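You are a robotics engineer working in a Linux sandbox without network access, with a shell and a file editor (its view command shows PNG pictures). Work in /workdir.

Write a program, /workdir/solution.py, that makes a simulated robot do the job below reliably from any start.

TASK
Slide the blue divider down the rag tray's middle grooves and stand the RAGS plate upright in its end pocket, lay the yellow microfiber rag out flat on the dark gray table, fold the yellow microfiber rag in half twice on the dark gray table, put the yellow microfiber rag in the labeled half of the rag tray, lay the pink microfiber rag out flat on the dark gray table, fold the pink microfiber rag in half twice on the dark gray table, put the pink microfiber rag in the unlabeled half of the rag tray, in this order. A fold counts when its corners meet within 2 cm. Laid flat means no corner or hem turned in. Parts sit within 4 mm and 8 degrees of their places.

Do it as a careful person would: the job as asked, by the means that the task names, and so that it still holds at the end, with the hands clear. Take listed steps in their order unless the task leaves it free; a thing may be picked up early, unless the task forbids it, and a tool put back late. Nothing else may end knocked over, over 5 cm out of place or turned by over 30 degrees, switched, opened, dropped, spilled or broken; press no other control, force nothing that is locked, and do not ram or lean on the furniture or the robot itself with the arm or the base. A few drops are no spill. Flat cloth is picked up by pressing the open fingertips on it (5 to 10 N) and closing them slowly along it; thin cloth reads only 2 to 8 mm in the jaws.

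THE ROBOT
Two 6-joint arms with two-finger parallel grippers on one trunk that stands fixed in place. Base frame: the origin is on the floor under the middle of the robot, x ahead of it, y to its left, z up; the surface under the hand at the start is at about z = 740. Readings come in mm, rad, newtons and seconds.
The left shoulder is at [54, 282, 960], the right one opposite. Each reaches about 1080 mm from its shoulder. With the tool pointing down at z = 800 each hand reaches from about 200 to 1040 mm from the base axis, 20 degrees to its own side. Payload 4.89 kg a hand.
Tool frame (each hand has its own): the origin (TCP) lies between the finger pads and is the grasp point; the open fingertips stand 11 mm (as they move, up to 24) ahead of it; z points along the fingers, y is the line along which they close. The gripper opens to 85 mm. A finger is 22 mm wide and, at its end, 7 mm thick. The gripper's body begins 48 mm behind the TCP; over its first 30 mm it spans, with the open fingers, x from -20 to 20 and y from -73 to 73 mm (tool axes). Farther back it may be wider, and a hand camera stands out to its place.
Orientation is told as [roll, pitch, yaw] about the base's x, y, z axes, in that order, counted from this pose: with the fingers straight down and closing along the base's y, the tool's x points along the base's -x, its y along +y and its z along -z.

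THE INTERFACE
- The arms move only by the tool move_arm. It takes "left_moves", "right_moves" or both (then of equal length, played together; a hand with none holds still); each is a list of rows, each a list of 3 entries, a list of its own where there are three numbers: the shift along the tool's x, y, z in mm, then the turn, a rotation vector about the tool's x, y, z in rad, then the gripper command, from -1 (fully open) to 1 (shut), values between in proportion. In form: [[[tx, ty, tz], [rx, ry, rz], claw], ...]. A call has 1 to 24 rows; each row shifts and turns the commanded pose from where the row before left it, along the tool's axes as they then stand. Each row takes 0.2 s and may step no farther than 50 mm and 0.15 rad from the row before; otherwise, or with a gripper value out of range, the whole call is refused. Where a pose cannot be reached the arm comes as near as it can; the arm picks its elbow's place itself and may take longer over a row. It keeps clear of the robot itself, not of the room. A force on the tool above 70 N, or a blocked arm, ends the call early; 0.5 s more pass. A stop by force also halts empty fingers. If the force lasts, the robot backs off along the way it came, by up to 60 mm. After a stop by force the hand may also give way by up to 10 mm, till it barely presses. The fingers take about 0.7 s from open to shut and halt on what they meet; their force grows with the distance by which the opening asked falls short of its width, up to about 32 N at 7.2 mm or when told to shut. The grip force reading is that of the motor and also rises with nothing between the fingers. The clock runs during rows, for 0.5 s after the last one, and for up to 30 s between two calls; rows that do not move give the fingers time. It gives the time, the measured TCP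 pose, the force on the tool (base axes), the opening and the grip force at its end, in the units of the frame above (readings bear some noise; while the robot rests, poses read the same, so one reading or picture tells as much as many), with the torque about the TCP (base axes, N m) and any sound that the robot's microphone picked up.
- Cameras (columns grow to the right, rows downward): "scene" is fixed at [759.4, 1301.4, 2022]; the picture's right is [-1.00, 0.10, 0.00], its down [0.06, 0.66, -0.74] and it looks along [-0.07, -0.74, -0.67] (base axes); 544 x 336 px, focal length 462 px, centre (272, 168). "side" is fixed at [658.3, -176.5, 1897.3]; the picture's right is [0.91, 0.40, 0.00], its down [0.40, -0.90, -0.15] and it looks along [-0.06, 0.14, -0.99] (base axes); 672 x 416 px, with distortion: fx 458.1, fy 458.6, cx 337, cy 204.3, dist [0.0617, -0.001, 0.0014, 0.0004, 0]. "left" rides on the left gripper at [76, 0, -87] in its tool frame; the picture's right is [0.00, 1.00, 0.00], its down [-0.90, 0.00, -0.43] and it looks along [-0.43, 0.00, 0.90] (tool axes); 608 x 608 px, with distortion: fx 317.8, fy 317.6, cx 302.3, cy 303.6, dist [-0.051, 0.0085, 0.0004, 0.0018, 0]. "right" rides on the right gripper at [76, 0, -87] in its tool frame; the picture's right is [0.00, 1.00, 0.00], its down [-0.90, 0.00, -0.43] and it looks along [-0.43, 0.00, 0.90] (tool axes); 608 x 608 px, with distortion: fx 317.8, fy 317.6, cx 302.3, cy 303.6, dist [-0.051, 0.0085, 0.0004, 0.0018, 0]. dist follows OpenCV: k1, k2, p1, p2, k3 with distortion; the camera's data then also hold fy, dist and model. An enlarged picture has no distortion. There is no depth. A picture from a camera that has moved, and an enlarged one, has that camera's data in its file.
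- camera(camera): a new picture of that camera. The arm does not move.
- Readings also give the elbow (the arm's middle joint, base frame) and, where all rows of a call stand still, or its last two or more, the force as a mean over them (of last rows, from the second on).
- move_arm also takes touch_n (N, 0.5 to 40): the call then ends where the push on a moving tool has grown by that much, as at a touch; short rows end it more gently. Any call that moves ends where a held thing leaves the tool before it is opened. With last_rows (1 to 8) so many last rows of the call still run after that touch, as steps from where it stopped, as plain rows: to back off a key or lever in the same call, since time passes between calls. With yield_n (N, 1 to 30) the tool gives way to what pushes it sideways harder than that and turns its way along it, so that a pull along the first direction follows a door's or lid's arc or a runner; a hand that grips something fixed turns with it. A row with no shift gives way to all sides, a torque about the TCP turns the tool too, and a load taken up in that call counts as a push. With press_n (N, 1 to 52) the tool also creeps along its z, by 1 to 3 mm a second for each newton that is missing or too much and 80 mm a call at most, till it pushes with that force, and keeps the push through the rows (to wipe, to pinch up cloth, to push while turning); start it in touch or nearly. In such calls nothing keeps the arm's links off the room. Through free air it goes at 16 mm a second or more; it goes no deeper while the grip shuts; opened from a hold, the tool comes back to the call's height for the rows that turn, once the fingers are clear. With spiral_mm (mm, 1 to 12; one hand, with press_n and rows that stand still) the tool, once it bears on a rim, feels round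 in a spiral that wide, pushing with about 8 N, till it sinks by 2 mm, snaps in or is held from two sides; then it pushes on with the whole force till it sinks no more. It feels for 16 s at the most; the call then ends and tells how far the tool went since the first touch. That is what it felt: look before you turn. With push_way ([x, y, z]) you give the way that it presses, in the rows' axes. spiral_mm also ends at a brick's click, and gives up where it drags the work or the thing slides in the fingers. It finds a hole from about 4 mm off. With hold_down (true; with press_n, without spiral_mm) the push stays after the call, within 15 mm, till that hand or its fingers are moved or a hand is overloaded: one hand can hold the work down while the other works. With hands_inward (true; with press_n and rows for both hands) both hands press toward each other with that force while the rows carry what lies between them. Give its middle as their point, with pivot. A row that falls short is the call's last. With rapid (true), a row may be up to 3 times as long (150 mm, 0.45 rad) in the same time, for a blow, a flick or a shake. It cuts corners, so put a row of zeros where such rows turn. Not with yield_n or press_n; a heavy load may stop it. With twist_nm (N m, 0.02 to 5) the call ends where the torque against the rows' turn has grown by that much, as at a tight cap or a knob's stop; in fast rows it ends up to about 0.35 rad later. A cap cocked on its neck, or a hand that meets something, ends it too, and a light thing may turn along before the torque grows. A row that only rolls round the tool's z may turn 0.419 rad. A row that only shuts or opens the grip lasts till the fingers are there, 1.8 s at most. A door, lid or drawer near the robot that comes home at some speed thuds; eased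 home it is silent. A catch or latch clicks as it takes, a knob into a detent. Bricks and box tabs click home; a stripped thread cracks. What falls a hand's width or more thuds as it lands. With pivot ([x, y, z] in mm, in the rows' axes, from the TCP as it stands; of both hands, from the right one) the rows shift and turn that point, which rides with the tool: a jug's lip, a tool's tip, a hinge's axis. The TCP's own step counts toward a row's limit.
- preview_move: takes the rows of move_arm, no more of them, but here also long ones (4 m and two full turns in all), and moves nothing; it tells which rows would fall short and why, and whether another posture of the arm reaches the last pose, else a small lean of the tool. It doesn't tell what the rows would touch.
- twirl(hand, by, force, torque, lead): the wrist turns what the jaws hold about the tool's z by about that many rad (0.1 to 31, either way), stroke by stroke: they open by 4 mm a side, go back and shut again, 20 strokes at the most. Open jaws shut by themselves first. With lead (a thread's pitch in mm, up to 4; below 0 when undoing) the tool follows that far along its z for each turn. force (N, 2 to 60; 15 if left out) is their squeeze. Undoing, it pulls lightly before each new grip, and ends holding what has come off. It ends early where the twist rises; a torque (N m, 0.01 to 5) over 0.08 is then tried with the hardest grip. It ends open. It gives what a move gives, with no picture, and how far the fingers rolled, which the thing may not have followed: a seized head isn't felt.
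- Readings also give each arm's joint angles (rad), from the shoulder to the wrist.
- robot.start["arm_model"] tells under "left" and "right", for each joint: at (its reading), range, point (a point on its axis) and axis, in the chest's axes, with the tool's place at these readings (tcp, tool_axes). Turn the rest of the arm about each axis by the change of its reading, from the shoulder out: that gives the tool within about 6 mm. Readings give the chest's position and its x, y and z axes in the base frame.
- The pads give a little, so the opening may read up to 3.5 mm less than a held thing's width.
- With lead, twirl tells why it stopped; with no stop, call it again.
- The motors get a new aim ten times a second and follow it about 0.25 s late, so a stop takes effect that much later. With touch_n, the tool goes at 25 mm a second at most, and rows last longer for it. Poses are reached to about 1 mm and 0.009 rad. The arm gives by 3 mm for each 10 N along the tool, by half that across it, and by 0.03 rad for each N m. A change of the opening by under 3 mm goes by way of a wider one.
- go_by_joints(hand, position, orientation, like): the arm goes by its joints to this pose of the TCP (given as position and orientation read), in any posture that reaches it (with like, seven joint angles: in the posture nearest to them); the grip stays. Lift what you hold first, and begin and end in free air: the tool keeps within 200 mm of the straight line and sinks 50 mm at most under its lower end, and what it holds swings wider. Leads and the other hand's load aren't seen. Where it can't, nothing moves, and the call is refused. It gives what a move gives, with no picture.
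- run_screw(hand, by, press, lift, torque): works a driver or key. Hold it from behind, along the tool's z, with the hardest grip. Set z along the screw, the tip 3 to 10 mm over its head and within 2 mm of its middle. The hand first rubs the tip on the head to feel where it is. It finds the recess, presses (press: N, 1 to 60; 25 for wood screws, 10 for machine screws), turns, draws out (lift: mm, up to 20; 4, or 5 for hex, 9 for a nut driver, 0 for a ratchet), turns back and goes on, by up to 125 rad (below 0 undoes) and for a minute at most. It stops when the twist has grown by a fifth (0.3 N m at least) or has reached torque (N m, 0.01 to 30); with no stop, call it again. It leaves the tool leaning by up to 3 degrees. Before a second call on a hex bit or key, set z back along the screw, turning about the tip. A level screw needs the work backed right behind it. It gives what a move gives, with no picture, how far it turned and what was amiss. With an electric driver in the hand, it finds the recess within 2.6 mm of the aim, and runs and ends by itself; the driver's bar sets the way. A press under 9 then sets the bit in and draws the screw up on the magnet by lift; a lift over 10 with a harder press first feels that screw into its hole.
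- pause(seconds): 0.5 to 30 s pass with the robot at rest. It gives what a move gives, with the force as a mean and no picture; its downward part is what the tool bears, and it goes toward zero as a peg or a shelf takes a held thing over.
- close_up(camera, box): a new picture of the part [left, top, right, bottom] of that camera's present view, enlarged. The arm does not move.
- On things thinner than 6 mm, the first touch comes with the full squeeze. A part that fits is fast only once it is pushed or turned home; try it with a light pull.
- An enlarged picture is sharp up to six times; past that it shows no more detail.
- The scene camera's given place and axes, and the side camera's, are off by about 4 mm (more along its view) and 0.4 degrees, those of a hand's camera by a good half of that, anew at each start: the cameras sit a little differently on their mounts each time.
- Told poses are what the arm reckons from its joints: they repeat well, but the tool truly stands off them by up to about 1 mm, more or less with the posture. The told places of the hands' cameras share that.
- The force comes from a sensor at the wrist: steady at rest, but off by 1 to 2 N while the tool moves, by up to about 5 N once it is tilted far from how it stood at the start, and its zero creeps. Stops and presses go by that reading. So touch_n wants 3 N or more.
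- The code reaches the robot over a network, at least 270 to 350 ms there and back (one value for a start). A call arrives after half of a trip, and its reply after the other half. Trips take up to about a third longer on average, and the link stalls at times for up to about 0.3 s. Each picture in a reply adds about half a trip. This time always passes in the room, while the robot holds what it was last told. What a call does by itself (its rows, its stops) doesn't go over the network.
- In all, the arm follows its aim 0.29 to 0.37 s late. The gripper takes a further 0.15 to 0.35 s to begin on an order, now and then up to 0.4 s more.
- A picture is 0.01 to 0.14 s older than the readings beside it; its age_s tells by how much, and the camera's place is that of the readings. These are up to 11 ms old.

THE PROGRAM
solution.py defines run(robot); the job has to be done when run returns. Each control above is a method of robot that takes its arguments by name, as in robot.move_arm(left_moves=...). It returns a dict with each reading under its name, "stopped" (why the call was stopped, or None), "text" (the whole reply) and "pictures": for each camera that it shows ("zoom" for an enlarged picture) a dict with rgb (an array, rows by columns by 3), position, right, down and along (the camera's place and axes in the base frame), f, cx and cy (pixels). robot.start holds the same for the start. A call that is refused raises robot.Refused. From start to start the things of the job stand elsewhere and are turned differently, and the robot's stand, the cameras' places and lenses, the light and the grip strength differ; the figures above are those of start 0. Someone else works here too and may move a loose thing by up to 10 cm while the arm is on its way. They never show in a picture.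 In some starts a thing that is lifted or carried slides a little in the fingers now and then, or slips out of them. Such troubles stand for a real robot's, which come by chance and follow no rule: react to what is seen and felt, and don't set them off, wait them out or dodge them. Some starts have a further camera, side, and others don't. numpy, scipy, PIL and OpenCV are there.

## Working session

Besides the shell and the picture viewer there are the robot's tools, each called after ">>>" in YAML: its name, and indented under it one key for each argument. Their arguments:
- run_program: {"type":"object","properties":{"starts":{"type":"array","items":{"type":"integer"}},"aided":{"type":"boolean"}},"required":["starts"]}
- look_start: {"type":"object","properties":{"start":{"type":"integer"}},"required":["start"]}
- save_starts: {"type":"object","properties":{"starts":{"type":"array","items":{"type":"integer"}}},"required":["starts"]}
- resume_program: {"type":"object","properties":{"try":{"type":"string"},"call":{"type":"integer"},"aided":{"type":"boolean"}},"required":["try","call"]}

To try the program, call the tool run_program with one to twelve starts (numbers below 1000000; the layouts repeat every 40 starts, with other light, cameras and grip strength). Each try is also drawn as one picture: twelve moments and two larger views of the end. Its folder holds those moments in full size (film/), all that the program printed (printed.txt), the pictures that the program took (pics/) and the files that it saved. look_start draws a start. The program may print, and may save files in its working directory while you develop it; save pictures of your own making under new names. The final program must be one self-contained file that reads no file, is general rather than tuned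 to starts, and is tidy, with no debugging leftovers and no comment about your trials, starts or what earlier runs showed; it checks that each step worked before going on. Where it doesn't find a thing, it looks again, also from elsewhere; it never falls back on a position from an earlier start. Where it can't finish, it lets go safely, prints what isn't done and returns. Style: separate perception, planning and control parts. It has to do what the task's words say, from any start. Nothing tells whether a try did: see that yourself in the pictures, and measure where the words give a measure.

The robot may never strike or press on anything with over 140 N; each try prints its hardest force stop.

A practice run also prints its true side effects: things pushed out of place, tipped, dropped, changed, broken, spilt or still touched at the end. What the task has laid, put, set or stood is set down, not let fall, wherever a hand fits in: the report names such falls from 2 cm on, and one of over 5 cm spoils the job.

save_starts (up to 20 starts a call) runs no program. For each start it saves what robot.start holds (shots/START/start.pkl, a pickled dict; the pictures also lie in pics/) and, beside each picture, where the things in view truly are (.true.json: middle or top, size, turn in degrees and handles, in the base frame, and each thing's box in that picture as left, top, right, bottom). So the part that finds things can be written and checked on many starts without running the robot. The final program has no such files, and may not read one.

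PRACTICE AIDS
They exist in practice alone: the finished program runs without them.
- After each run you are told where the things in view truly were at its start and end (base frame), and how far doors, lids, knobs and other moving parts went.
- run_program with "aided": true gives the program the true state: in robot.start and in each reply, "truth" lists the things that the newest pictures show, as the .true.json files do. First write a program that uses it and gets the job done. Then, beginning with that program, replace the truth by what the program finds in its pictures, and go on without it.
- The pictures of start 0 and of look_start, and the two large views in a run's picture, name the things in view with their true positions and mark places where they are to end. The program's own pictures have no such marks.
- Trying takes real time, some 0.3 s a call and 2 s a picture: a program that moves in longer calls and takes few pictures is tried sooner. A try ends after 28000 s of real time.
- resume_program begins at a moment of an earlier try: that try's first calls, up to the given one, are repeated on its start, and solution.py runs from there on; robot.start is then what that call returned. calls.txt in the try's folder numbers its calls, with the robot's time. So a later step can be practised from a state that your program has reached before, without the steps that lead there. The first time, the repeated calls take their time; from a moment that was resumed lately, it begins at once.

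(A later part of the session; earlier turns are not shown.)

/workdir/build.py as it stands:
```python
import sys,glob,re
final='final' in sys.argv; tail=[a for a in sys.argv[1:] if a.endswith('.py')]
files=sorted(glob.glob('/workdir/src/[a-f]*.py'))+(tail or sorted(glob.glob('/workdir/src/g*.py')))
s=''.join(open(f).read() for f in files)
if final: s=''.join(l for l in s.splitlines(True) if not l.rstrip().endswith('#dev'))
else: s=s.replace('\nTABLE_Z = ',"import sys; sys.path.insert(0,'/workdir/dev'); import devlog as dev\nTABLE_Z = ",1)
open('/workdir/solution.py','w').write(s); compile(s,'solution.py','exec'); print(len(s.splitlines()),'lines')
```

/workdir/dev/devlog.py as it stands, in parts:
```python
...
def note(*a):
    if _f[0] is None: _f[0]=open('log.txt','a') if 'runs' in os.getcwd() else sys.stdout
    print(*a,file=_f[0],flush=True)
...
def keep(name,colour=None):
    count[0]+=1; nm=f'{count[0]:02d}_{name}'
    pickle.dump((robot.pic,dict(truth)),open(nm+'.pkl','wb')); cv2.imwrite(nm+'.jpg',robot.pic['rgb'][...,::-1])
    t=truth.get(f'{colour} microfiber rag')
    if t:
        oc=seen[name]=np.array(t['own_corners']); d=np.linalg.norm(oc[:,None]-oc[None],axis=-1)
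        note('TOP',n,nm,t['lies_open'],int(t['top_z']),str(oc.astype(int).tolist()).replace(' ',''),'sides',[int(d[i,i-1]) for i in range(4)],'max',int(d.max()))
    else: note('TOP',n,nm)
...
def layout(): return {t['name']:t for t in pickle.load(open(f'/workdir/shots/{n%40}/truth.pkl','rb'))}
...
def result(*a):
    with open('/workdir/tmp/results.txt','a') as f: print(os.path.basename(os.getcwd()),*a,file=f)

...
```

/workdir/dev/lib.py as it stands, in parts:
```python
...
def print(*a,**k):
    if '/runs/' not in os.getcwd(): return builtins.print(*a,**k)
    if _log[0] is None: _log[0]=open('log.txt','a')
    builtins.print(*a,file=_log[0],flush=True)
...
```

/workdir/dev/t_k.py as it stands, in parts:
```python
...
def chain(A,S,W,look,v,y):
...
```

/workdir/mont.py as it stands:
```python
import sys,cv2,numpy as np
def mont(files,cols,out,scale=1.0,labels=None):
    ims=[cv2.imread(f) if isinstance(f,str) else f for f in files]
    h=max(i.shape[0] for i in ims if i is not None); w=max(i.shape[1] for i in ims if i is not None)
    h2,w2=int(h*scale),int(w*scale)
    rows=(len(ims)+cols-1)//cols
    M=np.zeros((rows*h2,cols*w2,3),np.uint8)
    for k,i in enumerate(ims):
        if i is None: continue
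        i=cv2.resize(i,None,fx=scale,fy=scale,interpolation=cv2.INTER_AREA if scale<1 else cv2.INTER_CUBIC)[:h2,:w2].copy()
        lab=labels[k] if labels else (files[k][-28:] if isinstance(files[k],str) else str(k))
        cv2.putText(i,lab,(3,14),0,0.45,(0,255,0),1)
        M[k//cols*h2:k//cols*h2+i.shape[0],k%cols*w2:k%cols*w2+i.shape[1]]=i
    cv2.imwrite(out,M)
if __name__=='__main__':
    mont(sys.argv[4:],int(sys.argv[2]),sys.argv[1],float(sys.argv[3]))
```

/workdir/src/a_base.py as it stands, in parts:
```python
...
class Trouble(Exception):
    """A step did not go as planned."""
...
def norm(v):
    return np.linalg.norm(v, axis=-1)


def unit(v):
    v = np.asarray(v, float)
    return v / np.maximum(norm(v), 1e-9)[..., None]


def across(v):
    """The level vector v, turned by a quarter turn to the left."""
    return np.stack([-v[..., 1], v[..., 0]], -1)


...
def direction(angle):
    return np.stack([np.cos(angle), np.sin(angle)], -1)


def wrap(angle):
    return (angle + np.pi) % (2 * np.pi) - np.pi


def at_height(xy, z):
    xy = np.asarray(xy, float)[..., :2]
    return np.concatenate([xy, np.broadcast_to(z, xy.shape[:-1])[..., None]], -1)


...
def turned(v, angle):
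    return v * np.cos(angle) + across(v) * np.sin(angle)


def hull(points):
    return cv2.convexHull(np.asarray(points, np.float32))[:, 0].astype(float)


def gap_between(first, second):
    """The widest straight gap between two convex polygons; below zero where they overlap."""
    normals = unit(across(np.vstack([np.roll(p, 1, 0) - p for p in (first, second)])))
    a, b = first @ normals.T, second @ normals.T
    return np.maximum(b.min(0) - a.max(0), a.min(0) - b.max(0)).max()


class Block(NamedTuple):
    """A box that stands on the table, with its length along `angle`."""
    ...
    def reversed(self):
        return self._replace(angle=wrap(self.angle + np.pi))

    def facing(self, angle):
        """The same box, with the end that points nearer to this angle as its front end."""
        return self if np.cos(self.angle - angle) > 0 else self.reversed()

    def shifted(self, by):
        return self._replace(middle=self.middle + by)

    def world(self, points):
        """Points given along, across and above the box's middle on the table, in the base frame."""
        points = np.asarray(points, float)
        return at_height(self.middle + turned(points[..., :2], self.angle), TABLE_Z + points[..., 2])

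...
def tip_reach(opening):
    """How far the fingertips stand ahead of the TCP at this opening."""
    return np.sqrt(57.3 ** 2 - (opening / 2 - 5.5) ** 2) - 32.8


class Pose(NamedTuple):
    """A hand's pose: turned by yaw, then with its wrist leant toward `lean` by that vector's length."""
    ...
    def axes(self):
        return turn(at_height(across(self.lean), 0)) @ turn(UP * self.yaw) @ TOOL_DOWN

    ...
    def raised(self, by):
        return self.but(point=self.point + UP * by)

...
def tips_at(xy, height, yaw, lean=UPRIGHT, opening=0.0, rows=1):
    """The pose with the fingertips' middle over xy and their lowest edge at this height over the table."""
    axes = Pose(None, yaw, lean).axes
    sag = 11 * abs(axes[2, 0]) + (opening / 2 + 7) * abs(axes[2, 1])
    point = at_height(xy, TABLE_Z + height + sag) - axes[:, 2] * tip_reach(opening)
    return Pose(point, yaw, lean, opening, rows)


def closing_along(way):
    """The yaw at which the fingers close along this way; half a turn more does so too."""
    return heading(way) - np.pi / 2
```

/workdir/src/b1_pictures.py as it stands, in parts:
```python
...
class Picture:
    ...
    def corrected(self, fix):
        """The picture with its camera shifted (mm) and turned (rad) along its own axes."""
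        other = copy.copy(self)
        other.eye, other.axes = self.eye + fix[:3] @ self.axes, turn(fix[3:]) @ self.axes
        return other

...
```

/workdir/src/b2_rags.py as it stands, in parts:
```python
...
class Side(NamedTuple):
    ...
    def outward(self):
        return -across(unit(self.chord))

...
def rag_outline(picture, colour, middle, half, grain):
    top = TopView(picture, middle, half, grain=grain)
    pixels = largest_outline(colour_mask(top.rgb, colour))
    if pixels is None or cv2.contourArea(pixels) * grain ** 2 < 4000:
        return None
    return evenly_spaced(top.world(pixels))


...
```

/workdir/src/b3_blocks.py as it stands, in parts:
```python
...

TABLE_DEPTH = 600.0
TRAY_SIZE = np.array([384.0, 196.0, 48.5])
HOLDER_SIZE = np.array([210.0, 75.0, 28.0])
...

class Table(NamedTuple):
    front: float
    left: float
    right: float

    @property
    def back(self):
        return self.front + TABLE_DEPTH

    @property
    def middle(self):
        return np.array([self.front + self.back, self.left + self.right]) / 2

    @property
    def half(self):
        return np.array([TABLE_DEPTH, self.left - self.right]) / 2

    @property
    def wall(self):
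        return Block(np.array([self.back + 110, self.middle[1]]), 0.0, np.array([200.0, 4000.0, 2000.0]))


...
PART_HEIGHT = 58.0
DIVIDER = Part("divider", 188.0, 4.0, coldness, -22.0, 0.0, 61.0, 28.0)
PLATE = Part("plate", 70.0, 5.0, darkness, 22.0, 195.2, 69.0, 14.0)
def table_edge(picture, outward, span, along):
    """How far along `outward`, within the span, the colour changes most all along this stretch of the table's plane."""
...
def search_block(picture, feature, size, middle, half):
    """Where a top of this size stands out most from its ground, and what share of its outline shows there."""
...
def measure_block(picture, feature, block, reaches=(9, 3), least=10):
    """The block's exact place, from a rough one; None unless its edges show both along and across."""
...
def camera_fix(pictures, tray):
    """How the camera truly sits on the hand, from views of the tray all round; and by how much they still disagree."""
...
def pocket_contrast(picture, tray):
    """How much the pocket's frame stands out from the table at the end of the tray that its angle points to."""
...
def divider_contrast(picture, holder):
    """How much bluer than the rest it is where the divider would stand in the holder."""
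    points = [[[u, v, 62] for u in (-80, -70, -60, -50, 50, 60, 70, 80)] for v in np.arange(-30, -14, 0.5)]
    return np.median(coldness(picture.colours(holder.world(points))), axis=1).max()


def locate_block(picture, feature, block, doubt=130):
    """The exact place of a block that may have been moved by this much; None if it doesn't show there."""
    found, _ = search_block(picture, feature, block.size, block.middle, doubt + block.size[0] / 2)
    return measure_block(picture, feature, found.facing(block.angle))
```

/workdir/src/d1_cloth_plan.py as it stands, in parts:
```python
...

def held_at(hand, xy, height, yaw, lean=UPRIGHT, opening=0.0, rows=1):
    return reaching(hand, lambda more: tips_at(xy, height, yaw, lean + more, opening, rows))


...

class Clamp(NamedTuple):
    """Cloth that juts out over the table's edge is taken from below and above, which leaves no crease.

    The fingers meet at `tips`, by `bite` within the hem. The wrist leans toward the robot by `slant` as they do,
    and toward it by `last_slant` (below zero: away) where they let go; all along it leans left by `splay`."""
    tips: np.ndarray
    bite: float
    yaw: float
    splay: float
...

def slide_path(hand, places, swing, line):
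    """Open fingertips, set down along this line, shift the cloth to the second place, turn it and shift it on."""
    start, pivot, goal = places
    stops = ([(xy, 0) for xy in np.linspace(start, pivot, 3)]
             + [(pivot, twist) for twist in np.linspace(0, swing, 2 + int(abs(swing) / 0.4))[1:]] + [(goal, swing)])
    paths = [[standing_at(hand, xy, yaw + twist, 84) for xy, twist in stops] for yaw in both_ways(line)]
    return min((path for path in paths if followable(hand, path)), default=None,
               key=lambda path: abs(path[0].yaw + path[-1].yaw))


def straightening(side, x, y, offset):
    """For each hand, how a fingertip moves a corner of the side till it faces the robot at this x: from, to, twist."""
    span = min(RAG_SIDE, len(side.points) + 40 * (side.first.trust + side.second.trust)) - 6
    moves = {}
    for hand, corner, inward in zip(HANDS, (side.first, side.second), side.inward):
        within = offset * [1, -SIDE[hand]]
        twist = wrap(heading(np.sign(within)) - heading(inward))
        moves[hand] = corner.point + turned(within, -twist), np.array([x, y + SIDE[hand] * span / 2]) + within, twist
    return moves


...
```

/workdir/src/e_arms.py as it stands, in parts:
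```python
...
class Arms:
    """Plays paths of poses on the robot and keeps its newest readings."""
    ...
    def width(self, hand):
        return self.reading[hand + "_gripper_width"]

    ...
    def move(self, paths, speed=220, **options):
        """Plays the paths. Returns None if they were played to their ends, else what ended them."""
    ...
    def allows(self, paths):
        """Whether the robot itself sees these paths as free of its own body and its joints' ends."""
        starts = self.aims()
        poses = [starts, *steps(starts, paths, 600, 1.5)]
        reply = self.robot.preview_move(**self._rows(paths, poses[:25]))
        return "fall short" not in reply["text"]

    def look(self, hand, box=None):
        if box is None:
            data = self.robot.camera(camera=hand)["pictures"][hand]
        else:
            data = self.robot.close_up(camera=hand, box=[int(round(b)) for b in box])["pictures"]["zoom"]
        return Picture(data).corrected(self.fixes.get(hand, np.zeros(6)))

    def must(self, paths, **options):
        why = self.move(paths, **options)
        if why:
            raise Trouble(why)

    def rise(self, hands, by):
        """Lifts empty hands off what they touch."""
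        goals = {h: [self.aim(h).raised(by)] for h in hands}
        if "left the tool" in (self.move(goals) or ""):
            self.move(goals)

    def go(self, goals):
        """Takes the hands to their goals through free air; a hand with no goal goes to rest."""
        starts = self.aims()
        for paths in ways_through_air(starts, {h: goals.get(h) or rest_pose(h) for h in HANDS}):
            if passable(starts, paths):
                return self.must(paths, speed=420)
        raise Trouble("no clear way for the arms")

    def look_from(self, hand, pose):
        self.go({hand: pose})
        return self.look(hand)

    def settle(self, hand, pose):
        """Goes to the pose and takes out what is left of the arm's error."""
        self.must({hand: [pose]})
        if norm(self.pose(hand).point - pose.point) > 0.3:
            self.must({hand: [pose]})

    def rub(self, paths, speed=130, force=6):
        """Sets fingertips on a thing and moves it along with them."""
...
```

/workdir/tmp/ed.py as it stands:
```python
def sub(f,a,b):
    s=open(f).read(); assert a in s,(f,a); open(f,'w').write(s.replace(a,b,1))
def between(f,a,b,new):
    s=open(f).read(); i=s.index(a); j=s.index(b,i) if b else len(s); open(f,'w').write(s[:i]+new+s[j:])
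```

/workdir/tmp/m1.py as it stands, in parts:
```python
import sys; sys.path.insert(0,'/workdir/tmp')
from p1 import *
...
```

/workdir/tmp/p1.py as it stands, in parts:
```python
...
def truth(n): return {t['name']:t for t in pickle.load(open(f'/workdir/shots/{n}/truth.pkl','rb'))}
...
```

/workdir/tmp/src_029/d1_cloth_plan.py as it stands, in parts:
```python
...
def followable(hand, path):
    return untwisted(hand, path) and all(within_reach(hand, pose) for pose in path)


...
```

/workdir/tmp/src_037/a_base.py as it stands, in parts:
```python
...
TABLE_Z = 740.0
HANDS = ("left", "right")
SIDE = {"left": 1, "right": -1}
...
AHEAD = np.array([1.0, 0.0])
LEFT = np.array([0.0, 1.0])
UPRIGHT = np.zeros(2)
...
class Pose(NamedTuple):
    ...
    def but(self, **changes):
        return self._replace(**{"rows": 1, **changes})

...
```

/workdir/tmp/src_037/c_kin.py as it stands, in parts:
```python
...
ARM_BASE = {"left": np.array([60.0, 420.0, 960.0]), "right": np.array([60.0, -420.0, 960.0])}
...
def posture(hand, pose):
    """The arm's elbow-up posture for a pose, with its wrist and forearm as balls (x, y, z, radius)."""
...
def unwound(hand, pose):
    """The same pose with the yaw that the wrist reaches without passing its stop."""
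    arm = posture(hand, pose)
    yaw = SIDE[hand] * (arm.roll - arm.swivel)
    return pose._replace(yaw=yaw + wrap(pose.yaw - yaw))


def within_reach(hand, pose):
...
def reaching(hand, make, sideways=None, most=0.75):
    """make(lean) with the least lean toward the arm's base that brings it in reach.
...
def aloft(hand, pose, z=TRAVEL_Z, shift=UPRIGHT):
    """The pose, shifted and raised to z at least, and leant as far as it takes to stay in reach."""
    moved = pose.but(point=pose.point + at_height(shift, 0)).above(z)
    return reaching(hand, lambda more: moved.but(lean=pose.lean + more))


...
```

```bash
cd /workdir; git mv 2>/dev/null; mv src/e_arms.py src/e1_arms.py; cat > src/d0_part_plan.py <<'E'


# ---------------------------------------------------------------- planning: looking, sliding and the flat parts

WIDE_VIEWS = [{h: Pose(np.array([x, SIDE[h] * y, 1180.0]), 0.0, AHEAD * 0.2) for h in HANDS}
              for x, y in ((560, 300), (620, 380), (500, 240))]


def held_at(hand, xy, height, yaw, lean=UPRIGHT, opening=0.0, rows=1):
    return reaching(hand, lambda more: tips_at(xy, height, yaw, lean + more, opening, rows))


def viewpoint(hand, target, distance, yaw=0.0):
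    """The open hand that points at the target from this far, as upright as its reach allows."""
    return reaching(hand, lambda lean: Pose(target - Pose(None, yaw, lean).axes[:, 2] * distance, yaw, lean))


def overhead(hand, point, distance, yaw):
    """The viewpoint, at about this yaw, that has the camera over the point."""
    poses = [viewpoint(hand, point + at_height(direction(yaw + slew) * 76, 0), distance, yaw + slew)
             for slew in (0, 0.35, -0.35)]
    return next((pose for pose in poses if within_reach(hand, pose)), poses[0])


def crosswise(block):
    """The yaw across the block at which the camera is on the robot's side."""
    return min(wrap(block.angle + np.array([0.5, -0.5]) * np.pi), key=abs)


def lookouts(table):
    """Hands and viewpoints from which all of the table is seen."""
    for x, y in ((260, -330), (340, -30), (260, 330), (400, -400), (400, 330), (160, 30)):
        hand = "left" if y > 0 else "right"
        yield hand, viewpoint(hand, at_height([table.front + x, y], TABLE_Z), 400)


def standing_at(hand, xy, yaw, opening, splay=0.0):
    """Open fingertips that stand level just over the table; the wrist leans only across their closing line."""
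    sideways = direction(yaw)
    lean = reaching(hand, lambda more: tips_at(xy, 70, yaw, sideways * splay + more, opening), sideways).lean
    return tips_at(xy, 6, yaw, lean, opening)


def both_ways(way):
    """The two yaws at which the fingers close along this way, the smaller first."""
    return sorted(wrap(closing_along(way) + np.array([0, np.pi])), key=abs)


def slide_path(hand, places, swing, line):
    """Open fingertips, set down along this line, shift a thing to the second place, turn it and shift it on."""
    start, pivot, goal = places
    stops = ([(xy, 0) for xy in np.linspace(start, pivot, 3)]
             + [(pivot, twist) for twist in np.linspace(0, swing, 2 + int(abs(swing) / 0.4))[1:]] + [(goal, swing)])
    paths = [[standing_at(hand, xy, yaw + twist, 84) for xy, twist in stops] for yaw in both_ways(line)]
    return min((path for path in paths if followable(hand, path)), default=None,
               key=lambda path: abs(path[0].yaw + path[-1].yaw))


def shift_path(block, goal):
    """Open fingertips, set on the holder between its parts or on the tray's floor, take it to the goal."""
    if block.size is HOLDER_SIZE:
        spots, height, lines = [[0, 6, 0]], HOLDER_SIZE[2], [0]
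    else:
        spots, height, lines = [[96, 0, 0], [-96, 0, 0]], 3, [0, np.pi / 2]
    spot = min(spots, key=lambda spot: norm(block.world(spot) - ARM_BASE["right"]))
    start, end = block.world(spot)[:2], goal.world(spot)[:2]
    for line in lines:
        path = slide_path("right", (start, end, end), wrap(goal.angle - block.angle), direction(block.angle + line))
        if path:
            return [pose.raised(height) for pose in path]
    raise Trouble("it is too far away to be drawn nearer")


def grip_pose(part, block, flip=0.0):
    """The upright hand that holds the part by the middle of its top edge."""
    return Pose(at_height(block.middle, TABLE_Z + block.size[2] - part.grip + tip_reach(part.thickness)),
                block.angle + flip, UPRIGHT, 0.0)


def reach_shift(pose, block, others, table):
    """The least shift of the block over free table that brings the pose, which goes with it, well within reach."""
    if posture("right", pose).spare_reach > 15:
        return None
    nearer = unit(ARM_BASE["right"][:2] - pose.point[:2])
    for distance, slew in itertools.product(range(10, 200, 10), (0, 0.4, -0.4, 0.8, -0.8, 1.1, -1.1)):
        shift = turned(nearer, slew) * distance
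        outline = block.shifted(shift).outline
        swept = hull(np.vstack([block.outline, outline]))
        if (posture("right", pose.but(point=pose.point + at_height(shift, 0))).spare_reach > 25
                and (abs(outline - table.middle) < table.half).all()
                and all(gap_between(swept, other.outline) > 4 for other in others)):
            return shift
    raise Trouble("there is no room to draw it nearer")


def plan_flips(part, standing, seated):
    """Whether the hand is turned round at the holder and at the tray. The plate keeps its lettering outward."""
    options = []
    for flips in itertools.product((0.0, np.pi), repeat=2):
        poses = [unwound("right", grip_pose(part, block, flip)) for block, flip in zip((standing, seated), flips)]
        if (part is DIVIDER or flips[0] == flips[1]) and all(within_reach("right", pose) for pose in poses):
            options.append((abs(poses[0].yaw - poses[1].yaw) + 0.3 * abs(poses[0].yaw), flips))
    if not options:
        raise Trouble("the wrist can't turn that far")
    return min(options)[1]
E
cat > tmp/e1.py <<'E'
import sys; sys.path.insert(0,'/workdir/tmp')
from ed import *
d='/workdir/src/d1_cloth_plan.py'
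between(d,'def held_at(','class Clamp(','')
between(d,'def slide_path(','def straightening(','')
b3='/workdir/src/b3_blocks.py'
between(b3,'class Table(NamedTuple):','    @property\n    def wall','''class Table(NamedTuple):
    front: float
    left: float
    half = TABLE_SIZE / 2

    @property
    def back(self):
        return self.front + TABLE_SIZE[0]

    @property
    def middle(self):
        return np.array([self.front, self.left]) + self.half * [1, -1]

''')
sub(b3,'TABLE_DEPTH = 600.0','TABLE_SIZE = np.array([600.0, 1230.0])')
e='/workdir/src/e1_arms.py'
sub(e,'def go(self, goals):','def go(self, goals, speed=420):'); sub(e,'speed=420)\n        raise','speed=speed)\n        raise')
E
python3 tmp/e1.py
cat > src/e2_scene.py <<'E'


# ---------------------------------------------------------------- control: looking round

def retried(step, times=3):
    """Runs step(attempt) till it ends without trouble."""
    for attempt in range(times):
        try:
            return step(attempt)
        except Trouble as trouble:
            dev.note('RETRY', step.__name__, trouble)  #dev
            if attempt == times - 1:
                raise


class Scene:
    """Finds the things on the table with the hands' cameras and keeps where they were last seen."""

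    def __init__(self, arms):
        self.arms = arms
        self.table = self.tray = self.holder = None
        self.spot = self.fold_y = None

    @property
    def blocks(self):
        return [self.tray, self.holder, self.table.wall]

    def half_middle(self, labeled):
        return self.tray.world([95 if labeled else -95, 0, 0])[:2]

    def survey(self, attempt):
        """Finds the table, the tray and the holder, and how the cameras truly sit on the hands."""
        arms = self.arms
        arms.go(WIDE_VIEWS[attempt])
        wide = {h: arms.look(h) for h in HANDS}
        front = table_edge(wide["right"], AHEAD, (280, 700), (-300, 0))
        self.table = Table(front, table_edge(wide["left"], LEFT, (400, 850), (front + 20, front + 260)))
        self.tray = self.search(brightness, TRAY_SIZE, 0.5, self.see_tray, [wide["right"]])
        self.calibrate_on_tray()
        self.calibrate_on_edge()
        self.holder = self.search(woodiness, HOLDER_SIZE, 0.28, self.see_holder, [wide["right"], wide["left"]])

    def pictures(self):
        return (self.arms.look_from(hand, pose) for hand, pose in lookouts(self.table))

    def search(self, feature, size, least, see, taken=()):
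        """Searches the table for a block till see(block) finds it there from close by."""
        for picture in itertools.chain(taken, self.pictures()):
            block, score = search_block(picture, feature, size, self.table.middle, self.table.half)
            dev.note('search', size, block.middle, round(score, 2))  #dev
            block = see(block) if score > least else None
            if block:
                return block
        raise Trouble("a thing is not to be found on the table")

    def see_tray(self, tray):
        picture = self.arms.look_from("right", overhead("right", tray.world([0, 0, 0]), 290, crosswise(tray)))
        return locate_block(picture, brightness, tray)

    def see_holder(self, holder):
        """The holder, with the divider at its back. Once the divider is out, it is taken to face as before."""
        for _ in range(3):
            picture = self.arms.look_from("right", overhead("right", holder.world([0, 0, 0]), 190, crosswise(holder)))
            before = holder
            holder, score = search_block(picture, woodiness, HOLDER_SIZE, holder.middle, 240)
            dev.keep('holder'); dev.note('holder', holder.middle, round(np.degrees(holder.angle), 1), round(score, 2), divider_contrast(picture, holder), divider_contrast(picture, holder.reversed()))  #dev
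            if score > 0.45 and norm(holder.middle - before.middle) < 30:
                if self.holder:
                    return holder.facing(self.holder.angle)
                return max(holder, holder.reversed(), key=lambda block: divider_contrast(picture, block))
        return None

    def find_tray(self):
        self.tray = (self.see_tray(self.tray) or self.search(brightness, TRAY_SIZE, 0.5, self.see_tray)).facing(self.tray.angle)

    def find_holder(self):
        self.holder = self.see_holder(self.holder) or self.search(woodiness, HOLDER_SIZE, 0.28, self.see_holder)

    def calibrate_on_tray(self):
        """Views of the tray from opposite sides tell the right camera's fix and the end that has the pocket."""
        arms, tray = self.arms, self.tray
        arms.fixes["right"] = np.zeros(6)
        views = ((0, 200, 0), (135, 260, 0), (-135, 260, np.pi), (0, 200, np.pi))
        pictures = [arms.look_from("right", overhead("right", tray.world([along, 0, 0]), distance, crosswise(tray) + flip))
                    for along, distance, flip in views]
        fix, tray, misfit = camera_fix(pictures, tray)
        dev.note('fix', fix[:3], np.degrees(fix[3:]) * 10, round(misfit, 2))  #dev
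        if misfit > 0.45:
            raise Trouble("the views of the tray disagree")
        arms.fixes["right"] = fix
        ends = [(pocket_contrast(picture.corrected(fix), block), block)
                for picture, block in zip(pictures[1:], (tray, tray.reversed()))]
        dev.note('pocket', [round(float(e[0]), 2) for e in ends])  #dev
        self.tray = max(ends, key=lambda end: end[0])[1]

    def calibrate_on_edge(self):
        """The right camera measures the table's front edge, and the left one is set to see it there too."""
        arms, front = self.arms, self.table.front
        arms.fixes["left"] = np.zeros(6)
        arms.go({h: viewpoint(h, at_height([front + 100, y], TABLE_Z), distance)
                 for h, y, distance in (("left", 200, 305), ("right", -90, 200))})
        pictures = {h: arms.look(h) for h in HANDS}
        edges = {h: table_edge(pictures[h], AHEAD, (front - 25, front + 25), (-60, 140)) for h in HANDS}
        arms.fixes["left"][:3] = pictures["left"].axes[:, 0] * (edges["right"] - edges["left"])
        self.table = self.table._replace(front=edges["right"])
        dev.note('edge', round(front, 1), {h: round(e, 1) for h, e in edges.items()}, round(self.table.left))  #dev

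    def find_rag(self, colour):
        """The middle of the rag, wherever it lies on the table."""
        for hand, pose in sorted(lookouts(self.table), key=lambda lookout: lookout[0]):
            outline = rag_outline(self.arms.look_from(hand, pose), colour, self.table.middle, self.table.half + 30, 2.0)
            if outline is not None:
                return (outline.min(0) + outline.max(0)) / 2
        raise Trouble(f"the {colour} rag is not on the table")
E
cat > src/f0_part_ctl.py <<'E'


# ---------------------------------------------------------------- control: the flat parts

class PartWork:
    """The right hand's work of taking a part from the holder to its place on the tray."""

    def __init__(self, arms, scene, part):
        self.arms, self.scene, self.part = arms, scene, part

    def draw_nearer(self):
        """Shifts the tray and the holder, if the upright hand doesn't reach the part's places in them."""
        arms, scene, part = self.arms, self.scene, self.part
        for _ in range(4):
            tray, holder = scene.tray, scene.holder
            for_tray = reach_shift(grip_pose(part, part.seated(tray)).raised(50), tray, [holder], scene.table)
            for_holder = reach_shift(grip_pose(part, part.standing(holder)).raised(30), holder, [tray], scene.table)
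            dev.note('nearer', for_tray, for_holder)  #dev
            if for_tray is not None:
                scene.find_tray()
                arms.rub({"right": shift_path(scene.tray, tray.shifted(for_tray))}, 60, 12)
                scene.find_tray()
            elif for_holder is not None:
                arms.rub({"right": shift_path(holder, holder.shifted(for_holder))}, 60, 12)
                scene.find_holder()
            else:
                return
        raise Trouble("the tray or the holder stays out of reach")

    def see(self, block, flip):
        """Measures the upright part from over its top edge; None if it isn't there."""
        pose = viewpoint("right", block.world([0, 0, block.size[2]]), 120, block.angle + flip)
        picture = self.arms.look_from("right", pose)
        dev.keep('see_' + self.part.name)  #dev
        return measure_block(picture, self.part.feature, block, (9, 9, 3))

    def take(self):
        """Lifts the part out of the holder. Returns whether the hand is to be turned round at the tray."""
        arms, scene, part = self.arms, self.scene, self.part
        for _ in range(4):
            self.draw_nearer()
            flips = plan_flips(part, part.standing(scene.holder), part.seated(scene.tray))
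            standing = self.see(part.standing(scene.holder), flips[0])
            if standing:
                break
            scene.find_holder()
        else:
            raise Trouble(f"the {part.name} is not in its holder")
        dev.note('standing', standing.middle, round(np.degrees(standing.angle), 2), standing.middle - part.standing(scene.holder).middle)  #dev
        grip = grip_pose(part, standing, flips[0])
        arms.must({"right": [aloft("right", grip.but(opening=26), grip.point[2] + part.grip + 12)]})
        arms.must({"right": [grip.but(opening=26, rows=3)]})
        arms.must({"right": [grip.but(opening=26), grip.but(opening=10, rows=2), grip.but(rows=3), grip.but(rows=2)]})
        if abs(arms.width("right") - part.thickness + 1.5) > 3:
            raise Trouble(f"the fingers miss the {part.name}")
        arms.look("right"); dev.keep('gripped')  #dev
        arms.must({"right": [grip.raised(28).but(rows=4), aloft("right", grip, grip.point[2] + 80)]}, speed=150)
        return flips[1]

    def aim(self, flip):
        """Holds the part over its place and measures the tray. Returns the pose in which the part is seated."""
        arms, scene, part = self.arms, self.scene, self.part
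        for _ in range(4):
            seated = part.seated(scene.tray)
            inward, z = (0, 933) if part is DIVIDER else (15, 900)
            hover = aloft("right", grip_pose(part, seated, flip), z, -inward * direction(scene.tray.angle))
            arms.go({"right": hover}, speed=220)
            tray = locate_block(arms.look("right"), brightness, scene.tray)
            dev.keep('hover'); dev.note('tray', tray and (tray.middle - scene.tray.middle, round(np.degrees(tray.angle - scene.tray.angle), 2)))  #dev
            if tray is None:
                raise Trouble("the tray is not in view")
            scene.tray = tray
            if norm(part.seated(tray).middle - seated.middle) < 8:
                return grip_pose(part, part.seated(tray), flip)
        raise Trouble("the tray doesn't keep still")

    def insert(self, seat):
        """Lowers the part till it touches. Returns by how much it stays above its seat."""
        arms, part = self.arms, self.part
        arms.settle("right", seat.raised(53 + PART_HEIGHT - part.seat_top))
        arms.move({"right": [seat.raised(-3).but(rows=24)]}, touch_n=4)
        return arms.pose("right").point[2] - seat.point[2]

    def let_go(self):
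        pose = self.arms.aim("right")
        self.arms.move({"right": [pose.but(opening=22, rows=3), pose.but(opening=22)]})
        self.arms.rise(["right"], 45)

    def install(self):
        arms, scene, part = self.arms, self.scene, self.part
        flip = self.take()
        for nudge in ((0, 0), (0, 0), (1.2, 0), (-1.2, 0), (0, 1.2), (0, -1.2)):
            seat = self.aim(flip)
            short = self.insert(seat.but(point=seat.point + seat.axes[:, :2] @ nudge))
            dev.note('short', round(short, 1), nudge, arms.reading['right_moment']); dev.result(part.name, nudge, 'short', round(short, 1))  #dev
            if short < 2.5:
                break
            arms.look("right"); dev.keep('stuck')  #dev
            arms.must({"right": [seat.raised(60)]}, speed=100)
        else:
            raise Trouble(f"the {part.name} doesn't go in")
        self.let_go()
        seated = self.see(part.seated(scene.tray), flip)
        dev.result(part.name, 'seen', seated and (seated.middle - part.seated(scene.tray).middle))  #dev
E
cat > dev/t_r.py <<'E'

def run(robot):
    A=Arms(dev.Spy(robot)); S=Scene(A)
    try:
        retried(S.survey); home=S.tray
        T=dev.layout(); tab=T['dark gray table']['top']; lab=np.array(T['labeled half of the rag tray']['top'][:2])
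        dev.result('survey',A.reading['clock'],'front',round(S.table.front-tab[0]+300,1),'left',round(S.table.left-tab[1]),'lab',S.half_middle(True)-lab,'holder',S.holder.middle-T['divider holder']['centre'][:2] if 'divider holder' in T else '')
        for p in (DIVIDER,PLATE):
            PartWork(A,S,p).install()
        if norm(S.tray.middle-home.middle)>20:
            S.find_tray(); A.rub({'right':shift_path(S.tray,home)},60,12); S.find_tray(); dev.result('back',S.tray.middle-home.middle)
        dev.result('done',A.reading['clock'])
    except Trouble as e: dev.note('TROUBLE',e); dev.result('TROUBLE',e); A.look('right'); dev.keep('trouble')
    try: A.go({})
    except Trouble: pass
E
cat dev/fake.py; grep -n "half_middle" src/*
```

```text
"kinematic stand-in for the robot, to shake out coding slips"
import numpy as np,pickle
from scipy.spatial.transform import Rotation as Rot
R0=np.diag([-1.,1,-1])
class Fake:
    Refused=RuntimeError
    def __init__(s,n,pics):
        s.start=pickle.load(open(f'/workdir/shots/{n}/start.pkl','rb')); s.r=dict(s.start); s.pics=pics
    def move_arm(s,**kw):
        r=s.r=dict(s.r,text='',stopped=None,pictures={})
        for h in('left','right'):
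            rows=kw.get(h+'_moves')
            if not rows: continue
            assert len(rows)<=24
            p=np.array(r[h+'_position']); R=Rot.from_euler('xyz',r[h+'_orientation']).as_matrix()@R0; k=3 if kw.get('rapid') else 1
            for t,w,c in rows:
                assert np.linalg.norm(t)<=50*k and np.linalg.norm(w)<=.15*k,(t,w)
                p=p+R@t; R=R@Rot.from_rotvec(w).as_matrix()
            r[h+'_position']=p.tolist(); r[h+'_orientation']=Rot.from_matrix(R@R0).as_euler('xyz').tolist(); r[h+'_gripper_width']=round(max(3,42.5*(1-c)),1)
        r['clock']+=.2*len(rows or kw.get('left_moves'))+.85
        return r
    def close_up(s,camera,box): return s.pics(camera)
    def preview_move(s,**kw): return {'text':'every row is in reach'}
src/e2_scene.py:28:    def half_middle(self, labeled):
src/f1_cloth_ctl.py:206:        middle = scene.half_middle(half)
```

```bash
cd /workdir/tmp; cat > p3.py <<'E'
from p1 import *
def scene(n):
    T=truth(n); tab=np.array(T['dark gray table']['top']); table=L.Table(tab[0]-300,tab[1]+615)
    lab,unl=(np.array(T[k+' half of the rag tray']['top'][:2]) for k in('labeled','unlabeled'))
    a=np.radians(T['rag tray']['yaw']+90); a=a if L.direction(a)@(lab-unl)>0 else a+np.pi
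    tray=L.Block(np.array(T['rag tray']['centre'][:2])-4.5*L.direction(a),a,L.TRAY_SIZE)
    dv,pl=(np.array(T[k]['centre'][:2]) for k in('tray divider','label plate')); a=np.radians(T['tray divider']['yaw']); a=a if L.across(L.direction(a))@(pl-dv)>0 else a+np.pi
    return table,tray,L.Block((dv+pl)/2,a,L.HOLDER_SIZE)
if __name__=='__main__':
  for n in range(20):
    table,tray,holder=scene(n); out=[]
    for p in (L.DIVIDER,L.PLATE):
      try:
        a=L.reach_shift(L.grip_pose(p,p.seated(tray)).raised(50),tray,[holder],table)
        if a is not None: L.shift_path(tray,tray.shifted(a)); tray=tray.shifted(a)
        b=L.reach_shift(L.grip_pose(p,p.standing(holder)).raised(30),holder,[tray],table)
        if b is not None: path=L.shift_path(holder,holder.shifted(b)); holder=holder.shifted(b); out.append(path[0].lean)
        out+=[a,b,np.round(L.plan_flips(p,p.standing(holder),p.seated(tray)))]
      except L.Trouble as e: out.append(str(e))
    print(n,table.front,tray.middle.round(),round(np.degrees(L.wrap(tray.angle))),holder.middle.round(),round(np.degrees(L.wrap(holder.angle))),round(L.gap_between(tray.outline,holder.outline)),*out)
E
python3 p3.py
```

```text
0 400.0 [ 618. -269.] -99 [816.  10.] 81 17 None None [0. 0.] None None [3. 3.]
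1 400.0 [ 757. -411.] -173 [ 856. -136.] 109 53 None None [3. 3.] None None [3. 3.]
2 400.0 [ 717. -381.] -123 [847. -24.] 97 74 None None [3. 3.] None None [3. 3.]
3 500.0 [ 762. -412.] -7 [841. -30.] 94 181 [-0.1  -0.01] None [-44.95 -21.9 ] [3. 0.] None None [3. 3.]
4 450.0 [ 742. -335.] 18 [832. -50.] 125 34 None None [3. 0.] None None [3. 3.]
5 400.0 [ 578. -430.] -100 [ 799. -218.] 89 53 None None [3. 3.] None None [3. 3.]
6 550.0 [ 793. -438.] -108 [832. -84.] 58 45 None None [0. 3.] None None [3. 3.]
7 350.0 [ 674. -323.] -146 [742.  -6.] 85 22 None None [0. 0.] None None [0. 0.]
8 500.0 [ 773. -402.] 172 [808. -26.] 70 169 None None [0. 0.] None None [0. 0.]
9 350.0 [ 670. -464.] -100 [ 716. -125.] 105 39 None None [3. 3.] None None [3. 3.]
10 550.0 [ 723. -372.] -85 [ 917. -246.] 66 23 [0. 0.] None [-19.65  -3.7 ] [0. 3.] None None [3. 3.]
11 350.0 [ 613. -419.] -19 [717. -38.] 91 184 None None [3. 0.] None None [3. 3.]
12 400.0 [ 692. -287.] -144 [807.  20.] 98 7 [0. 0.] None [-25.99 -14.98] [3. 3.] None None [3. 3.]
13 500.0 [ 749. -481.] -32 [ 864. -139.] 104 153 None None [3. 0.] None None [3. 3.]
14 400.0 [ 719. -490.] -123 [ 758. -128.] 126 61 None None [3. 3.] None None [3. 3.]
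15 450.0 [ 685. -344.] 90 [837. -36.] 106 46 [0. 0.] None [-26.95 -13.17] [3. 0.] None None [0. 0.]
16 450.0 [ 663. -297.] -80 [ 891. -192.] 81 75 None None [0. 3.] None None [3. 3.]
17 500.0 [ 740. -515.] -19 [ 848. -120.] 61 201 None None [0. 3.] [-88.52  16.26] None [0. 0.]
18 450.0 [ 677. -336.] 111 [784.  55.] 93 74 [0. 0.] None [-25.28 -16.15] [3. 3.] None None [0. 0.]
19 400.0 [ 681. -335.] -152 [774.  -2.] 103 53 None None [3. 3.] None None [3. 3.]
```

```bash
cd /workdir; cat dev/t_r.py > tmp/t.py; python3 build.py tmp/t.py; : > tmp/results.txt
```

```text
1624 lines
```

>>> run_program:
  starts: [3,17]
  aided: true

```text
start 3: the program ran to its end; ended at 110 s after 55 calls; force stops 0; side effects: none; picture: runs/038_start3/film.png
truly, at the start (base frame, mm): rag tray middle [766.0, -413.0, 765.0], turned 83.0 degrees; tray divider middle [908.0, -7.0, 775.0], turned -86.0 degrees; label plate middle [864.0, -10.0, 775.0], turned -86.0 degrees; yellow microfiber rag middle [617.0, 240.0, 758.0], its own corners [[654.0, 318.0, 741.0], [562.0, 261.0, 741.0], [574.0, 95.0, 741.0], [688.0, 288.0, 741.0]], 31% lying open; dark gray table top [800.0, -55.0, 740.0], turned -90.0 degrees; labeled half of the rag tray top [856.0, -424.0, 743.0], turned 83.0 degrees; pink microfiber rag middle [847.0, 234.0, 764.0], its own corners [[825.0, 339.0, 741.0], [861.0, 236.0, 741.0], [950.0, 196.0, 741.0], [761.0, 220.0, 741.0]], 23% lying open; unlabeled half of the rag tray top [666.0, -400.0, 743.0], turned 83.0 degrees; divider holder middle [886.0, -8.0, 754.0], turned -86.0 degrees
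truly, at the end (base frame, mm): rag tray middle [766.0, -413.0, 765.0], turned 83.0 degrees; tray divider middle [761.0, -413.0, 773.0], turned -97.0 degrees; label plate middle [876.0, -420.0, 746.0], turned 100.0 degrees; yellow microfiber rag middle [617.0, 240.0, 758.0], its own corners [[654.0, 318.0, 741.0], [562.0, 261.0, 741.0], [574.0, 95.0, 741.0], [688.0, 288.0, 741.0]], 31% lying open; dark gray table top [800.0, -55.0, 740.0], turned -90.0 degrees; labeled half of the rag tray top [856.0, -424.0, 743.0], turned 83.0 degrees; pink microfiber rag middle [847.0, 234.0, 764.0], its own corners [[825.0, 339.0, 741.0], [861.0, 236.0, 741.0], [950.0, 196.0, 741.0], [761.0, 220.0, 741.0]], 23% lying open; unlabeled half of the rag tray top [666.0, -400.0, 743.0], turned 83.0 degrees

start 17: the program ran to its end; ended at 104 s after 55 calls; force stops 0; side effects: none; picture: runs/038_start17/film.png
truly, at the start (base frame, mm): rag tray middle [833.0, -533.0, 765.0], turned 71.0 degrees; tray divider middle [867.0, -131.0, 775.0], turned -119.0 degrees; label plate middle [828.0, -109.0, 775.0], turned -119.0 degrees; yellow microfiber rag middle [621.0, 168.0, 762.0], its own corners [[655.0, 238.0, 741.0], [584.0, 154.0, 748.0], [567.0, 27.0, 741.0], [687.0, 211.0, 742.0]], 28% lying open; dark gray table top [800.0, -155.0, 740.0], turned -90.0 degrees; labeled half of the rag tray top [920.0, -564.0, 743.0], turned 71.0 degrees; pink microfiber rag middle [867.0, 219.0, 761.0], its own corners [[884.0, 325.0, 741.0], [902.0, 228.0, 741.0], [973.0, 164.0, 741.0], [786.0, 169.0, 741.0]], 26% lying open; unlabeled half of the rag tray top [739.0, -500.0, 743.0], turned 71.0 degrees; divider holder middle [847.0, -120.0, 754.0], turned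 -119.0 degrees
truly, at the end (base frame, mm): rag tray middle [748.0, -519.0, 765.0], turned 70.0 degrees; tray divider middle [743.0, -517.0, 773.0], turned -110.0 degrees; label plate middle [791.0, -483.0, 746.0], turned 73.0 degrees; yellow microfiber rag middle [621.0, 168.0, 762.0], its own corners [[655.0, 238.0, 741.0], [584.0, 154.0, 748.0], [567.0, 27.0, 741.0], [687.0, 211.0, 742.0]], 28% lying open; dark gray table top [800.0, -155.0, 740.0], turned -90.0 degrees; labeled half of the rag tray top [834.0, -550.0, 743.0], turned 70.0 degrees; pink microfiber rag middle [867.0, 219.0, 761.0], its own corners [[884.0, 325.0, 741.0], [902.0, 228.0, 741.0], [973.0, 164.0, 741.0], [786.0, 169.0, 741.0]], 26% lying open; unlabeled half of the rag tray top [653.0, -486.0, 743.0], turned 70.0 degrees
```

```bash
cd /workdir; cat tmp/results.txt; cut -c1-260 runs/038_start3/log.txt | tail -62
```

```text
038_start3 survey 26.3 front 1.3 left 609 lab [-0.1 -0.4] holder [-3.7  0.6]
038_start17 survey 27.1 front 1.5 left 613 lab [-0.   1.5] holder [2.5 1.6]
038_start17 divider (0, 0) short 0.5
038_start17 divider seen [1.2 0.8]
038_start3 divider (0, 0) short 0.3
038_start3 divider seen [ 0.3 -0.5]
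038_start17 TROUBLE the tray is not in view
038_start3 TROUBLE the tray is not in view
search [384.  196.   48.5] [ 759.  -415.4] 0.82
[7.0 #4] look_from:1152 n=7 l [480, 430, 1000] F[-0.3, -0.1, -0.1] w85.2 r [768, -339, 1028] F[0.2, 0.0, -0.2] w85.2
[10.6 #6] look_from:1152 n=4 l [481, 430, 1000] F[0.6, 0.2, -0.5] w85.2 r [773, -338, 940] F[0.4, -0.8, 0.4] w85.2
[12.8 #8] look_from:1152 n=4 l [480, 429, 1000] F[0.1, 0.4, -0.1] w85.2 r [639, -319, 1000] F[-0.1, 0.0, -0.5] w85.2
[16.6 #10] look_from:1152 n=12 l [480, 430, 1000] F[0.5, 0.2, -0.6] w85.2 r [887, -507, 1000] F[-0.2, -0.4, -0.2] w85.2
[18.8 #12] look_from:1152 n=4 l [480, 430, 1000] F[0.2, 0.4, -0.5] w85.2 r [752, -489, 940] F[0.8, 0.0, -0.1] w85.2
fix [0.5 0.8 0.5] [-1.4 -3.   4.1] 0.1
pocket [0.0, 0.85]
[22.0 #14] calibrate_on_edge:1268 n=8 l [602, 200, 1046] F[0.3, 0.4, -0.3] w85.2 r [600, -90, 939] F[0.1, -0.8, 0.2] w85.2
edge 501.0 {'left': np.float64(502.2), 'right': np.float64(501.3)} 554
search [210.  75.  28.] [867.3 -19.4] 0.34
[26.3 #17] look_from:1152 n=6 l [481, 431, 999] F[0.4, -0.1, -1.0] w85.2 r [900, -34, 924] F[-0.6, 0.0, 0.3] w85.2
TOP 3 01_holder
holder [882.3  -7.4] 94.9 0.56 87.5 -43.5
nearer None [-44.9 -22. ]
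[28.8 #19] rub:1163 n=3 l [480, 430, 1000] F[0.2, 0.7, -0.4] w85.2 r [876, -9, 857] F[0.0, -0.2, 0.2] w85.2
[30.2 #20] rub:1164 n=2 r [875, -8, 786] F[0.6, 0.0, 0.0] w85.2
[32.8 #21] rub:1165 n=5 press_n r [876, -7, 781] F[-2.1, -1.4, 10.8] w84.8
[35.3 #22] rub:1167 n=8 press_n r [834, -29, 780] F[4.2, 2.2, 13.1] w85.2
[36.6 #23] rub:1168 n=2 r [833, -31, 793] F[1.8, -0.4, -2.7] w83.2 stopped in row 2 (right hand): the held thing left the tool; the commanded pose is now the measured one
[38.0 #24] rub:1168 n=2 r [832, -29, 849] F[0.6, 0.0, -0.3] w83.2
[39.7 #25] look_from:1152 n=4 l [480, 430, 1000] F[0.3, 0.3, 0.0] w85.2 r [916, -21, 924] F[-0.2, 0.4, -0.3] w83.2
TOP 3 02_holder
holder [846.3 -28.4] 93.3 0.49 83.5 -40.0
[42.1 #27] look_from:1152 n=3 l [480, 430, 999] F[0.2, 0.2, -0.3] w85.2 r [888, -41, 926] F[-0.2, 0.5, 0.3] w83.2
TOP 3 03_holder
holder [843.3 -28.4] 94.9 0.53 85.5 -38.0
nearer None None
[45.3 #29] look_from:1152 n=7 l [480, 430, 1001] F[0.2, 0.3, 0.1] w85.2 r [860, -28, 924] F[-0.1, 0.0, -0.1] w83.2
TOP 3 04_see_divider
standing [865.7 -26.8] 94.14 [ 0.5 -0.3]
[47.8 #31] take:1333 n=2 r [865, -27, 840] F[-0.4, -0.4, -0.4] w25.6
[49.4 #32] take:1334 n=3 r [866, -27, 801] F[0.6, -0.6, 0.8] w25.6
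[57.7 #33] take:1335 n=8 r [866, -26, 800] F[-0.5, -0.3, 0.7] w4.0
TOP 3 05_gripped
[60.3 #35] take:1339 n=6 r [866, -27, 880] F[0.1, 0.4, 0.2] w4.0
[63.7 #36] aim:1349 n=12 l [480, 430, 999] F[0.1, 0.3, -0.7] w85.2 r [762, -413, 933] F[0.1, 0.4, -0.6] w4.0
TOP 3 06_hover
tray (array([0.6, 0.2]), np.float64(-0.04))
[67.0 #38] settle:1157 n=2 r [762, -413, 848] F[0.1, -0.3, -0.1] w4.0
[68.1 #39] settle:1159 n=1 r [762, -412, 847] F[-0.5, -0.4, -0.6] w4.0
[73.9 #40] insert:1363 n=24 touch_n r [762, -412, 798] F[0.0, -0.4, 1.0] w4.0 stopped in row 24 (right hand): the force on the tool changed by as much as was asked; the commanded pose now lies on the row's line, as far along as the tool got
short 0.3 (0, 0) [0.06, 0.04, -0.03]
[75.8 #41] let_go:1368 n=4 r [762, -412, 798] F[0.7, -0.2, -0.3] w22.0
[77.2 #42] let_go:1369 n=2 r [762, -412, 842] F[0.3, -0.7, 0.2] w22.0
[79.4 #43] look_from:1152 n=3 l [480, 430, 1000] F[-0.1, 0.2, -0.6] w85.2 r [762, -413, 921] F[0.3, -0.7, 0.0] w85.2
TOP 3 07_see_divider
nearer None None
[83.3 #45] look_from:1152 n=7 l [480, 430, 1000] F[0.1, 0.7, -0.4] w85.2 r [822, -31, 924] F[-0.4, -0.6, 0.6] w85.2
TOP 3 08_see_plate
standing [822.4 -29.9] 94.02 [1.  0.3]
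[86.3 #47] take:1333 n=2 r [822, -29, 840] F[-0.1, -0.1, 0.0] w25.6
[87.8 #48] take:1334 n=3 r [822, -30, 814] F[0.7, 0.2, -0.3] w25.6
[96.2 #49] take:1335 n=8 r [823, -30, 815] F[-0.7, 0.4, 0.0] w4.4
TOP 3 09_gripped
[98.8 #51] take:1339 n=6 r [823, -30, 894] F[1.0, 0.1, 0.0] w4.4
[104.6 #52] aim:1349 n=24 l [481, 430, 1000] F[0.2, 0.5, -0.9] w85.2 r [941, -435, 899] F[0.1, -0.5, -0.3] w4.4
TOP 3 10_hover
tray None
TROUBLE the tray is not in view
TOP 3 11_trouble
[109.9 #55] run:1623 n=8 l [480, 430, 1000] F[0.1, 0.4, -0.4] w85.2 r [480, -431, 1001] F[-0.9, -0.1, 0.3] w85.2
```

```bash
cd /workdir; cat > dev/jm.py <<'E'
import sys,glob,cv2; sys.path.insert(0,'/workdir')
from mont import mont
cols,scale=int(sys.argv[1]),float(sys.argv[2]); fs=[f for p in sys.argv[3:] for f in sorted(glob.glob('/workdir/runs/'+p+'.jpg'))]
mont([cv2.resize(cv2.imread(f),(608,608)) for f in fs],cols,'/workdir/v/a.png',scale,[f.split('start')[1][:-4] for f in fs])
E
python3 dev/jm.py 5 .62 '038_start3/*'; grep -vE "^\[.*(look_from|calibrate|survey)" runs/038_start17/log.txt | cut -c1-240 | tail -18
```

```text
[69.8 #39] rub:1165 n=5 press_n r [742, -498, 754] F[-0.7, 1.5, 10.8] w86.1
[72.7 #40] rub:1167 n=10 press_n r [654, -483, 754] F[4.0, -0.1, 12.2] w85.5
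[74.0 #41] rub:1168 n=2 r [652, -484, 767] F[-0.3, -0.1, -0.1] w84.0 stopped in row 2 (right hand): the held thing left the tool; the commanded pose is now the measured one
[75.4 #42] rub:1168 n=2 r [653, -482, 821] F[0.1, -0.1, -0.4] w84.0
nearer None None
TOP 17 06_see_plate
standing [ 828.8 -109.3] 60.46 [-1.5 -1.7]
[84.8 #47] take:1333 n=2 r [830, -110, 840] F[0.3, -0.5, -0.1] w26.5
[86.4 #48] take:1334 n=3 r [829, -110, 814] F[0.0, -0.1, 0.8] w26.5
[90.4 #49] take:1335 n=8 r [829, -109, 814] F[-0.1, 0.0, 0.0] w4.4
TOP 17 07_gripped
[93.1 #51] take:1339 n=6 r [828, -110, 895] F[0.5, 0.1, -0.6] w4.4
[98.9 #52] aim:1349 n=24 l [480, 429, 1000] F[-0.9, -0.1, 0.4] w85.3 r [916, -576, 899] F[-0.1, -0.1, -0.2] w4.4
TOP 17 08_hover
tray None
TROUBLE the tray is not in view
TOP 17 09_trouble
[104.2 #55] run:1623 n=8 l [480, 430, 1000] F[-0.5, -0.1, 0.3] w85.3 r [480, -428, 1000] F[-0.5, 0.3, 0.0] w85.3 heard: thud
```

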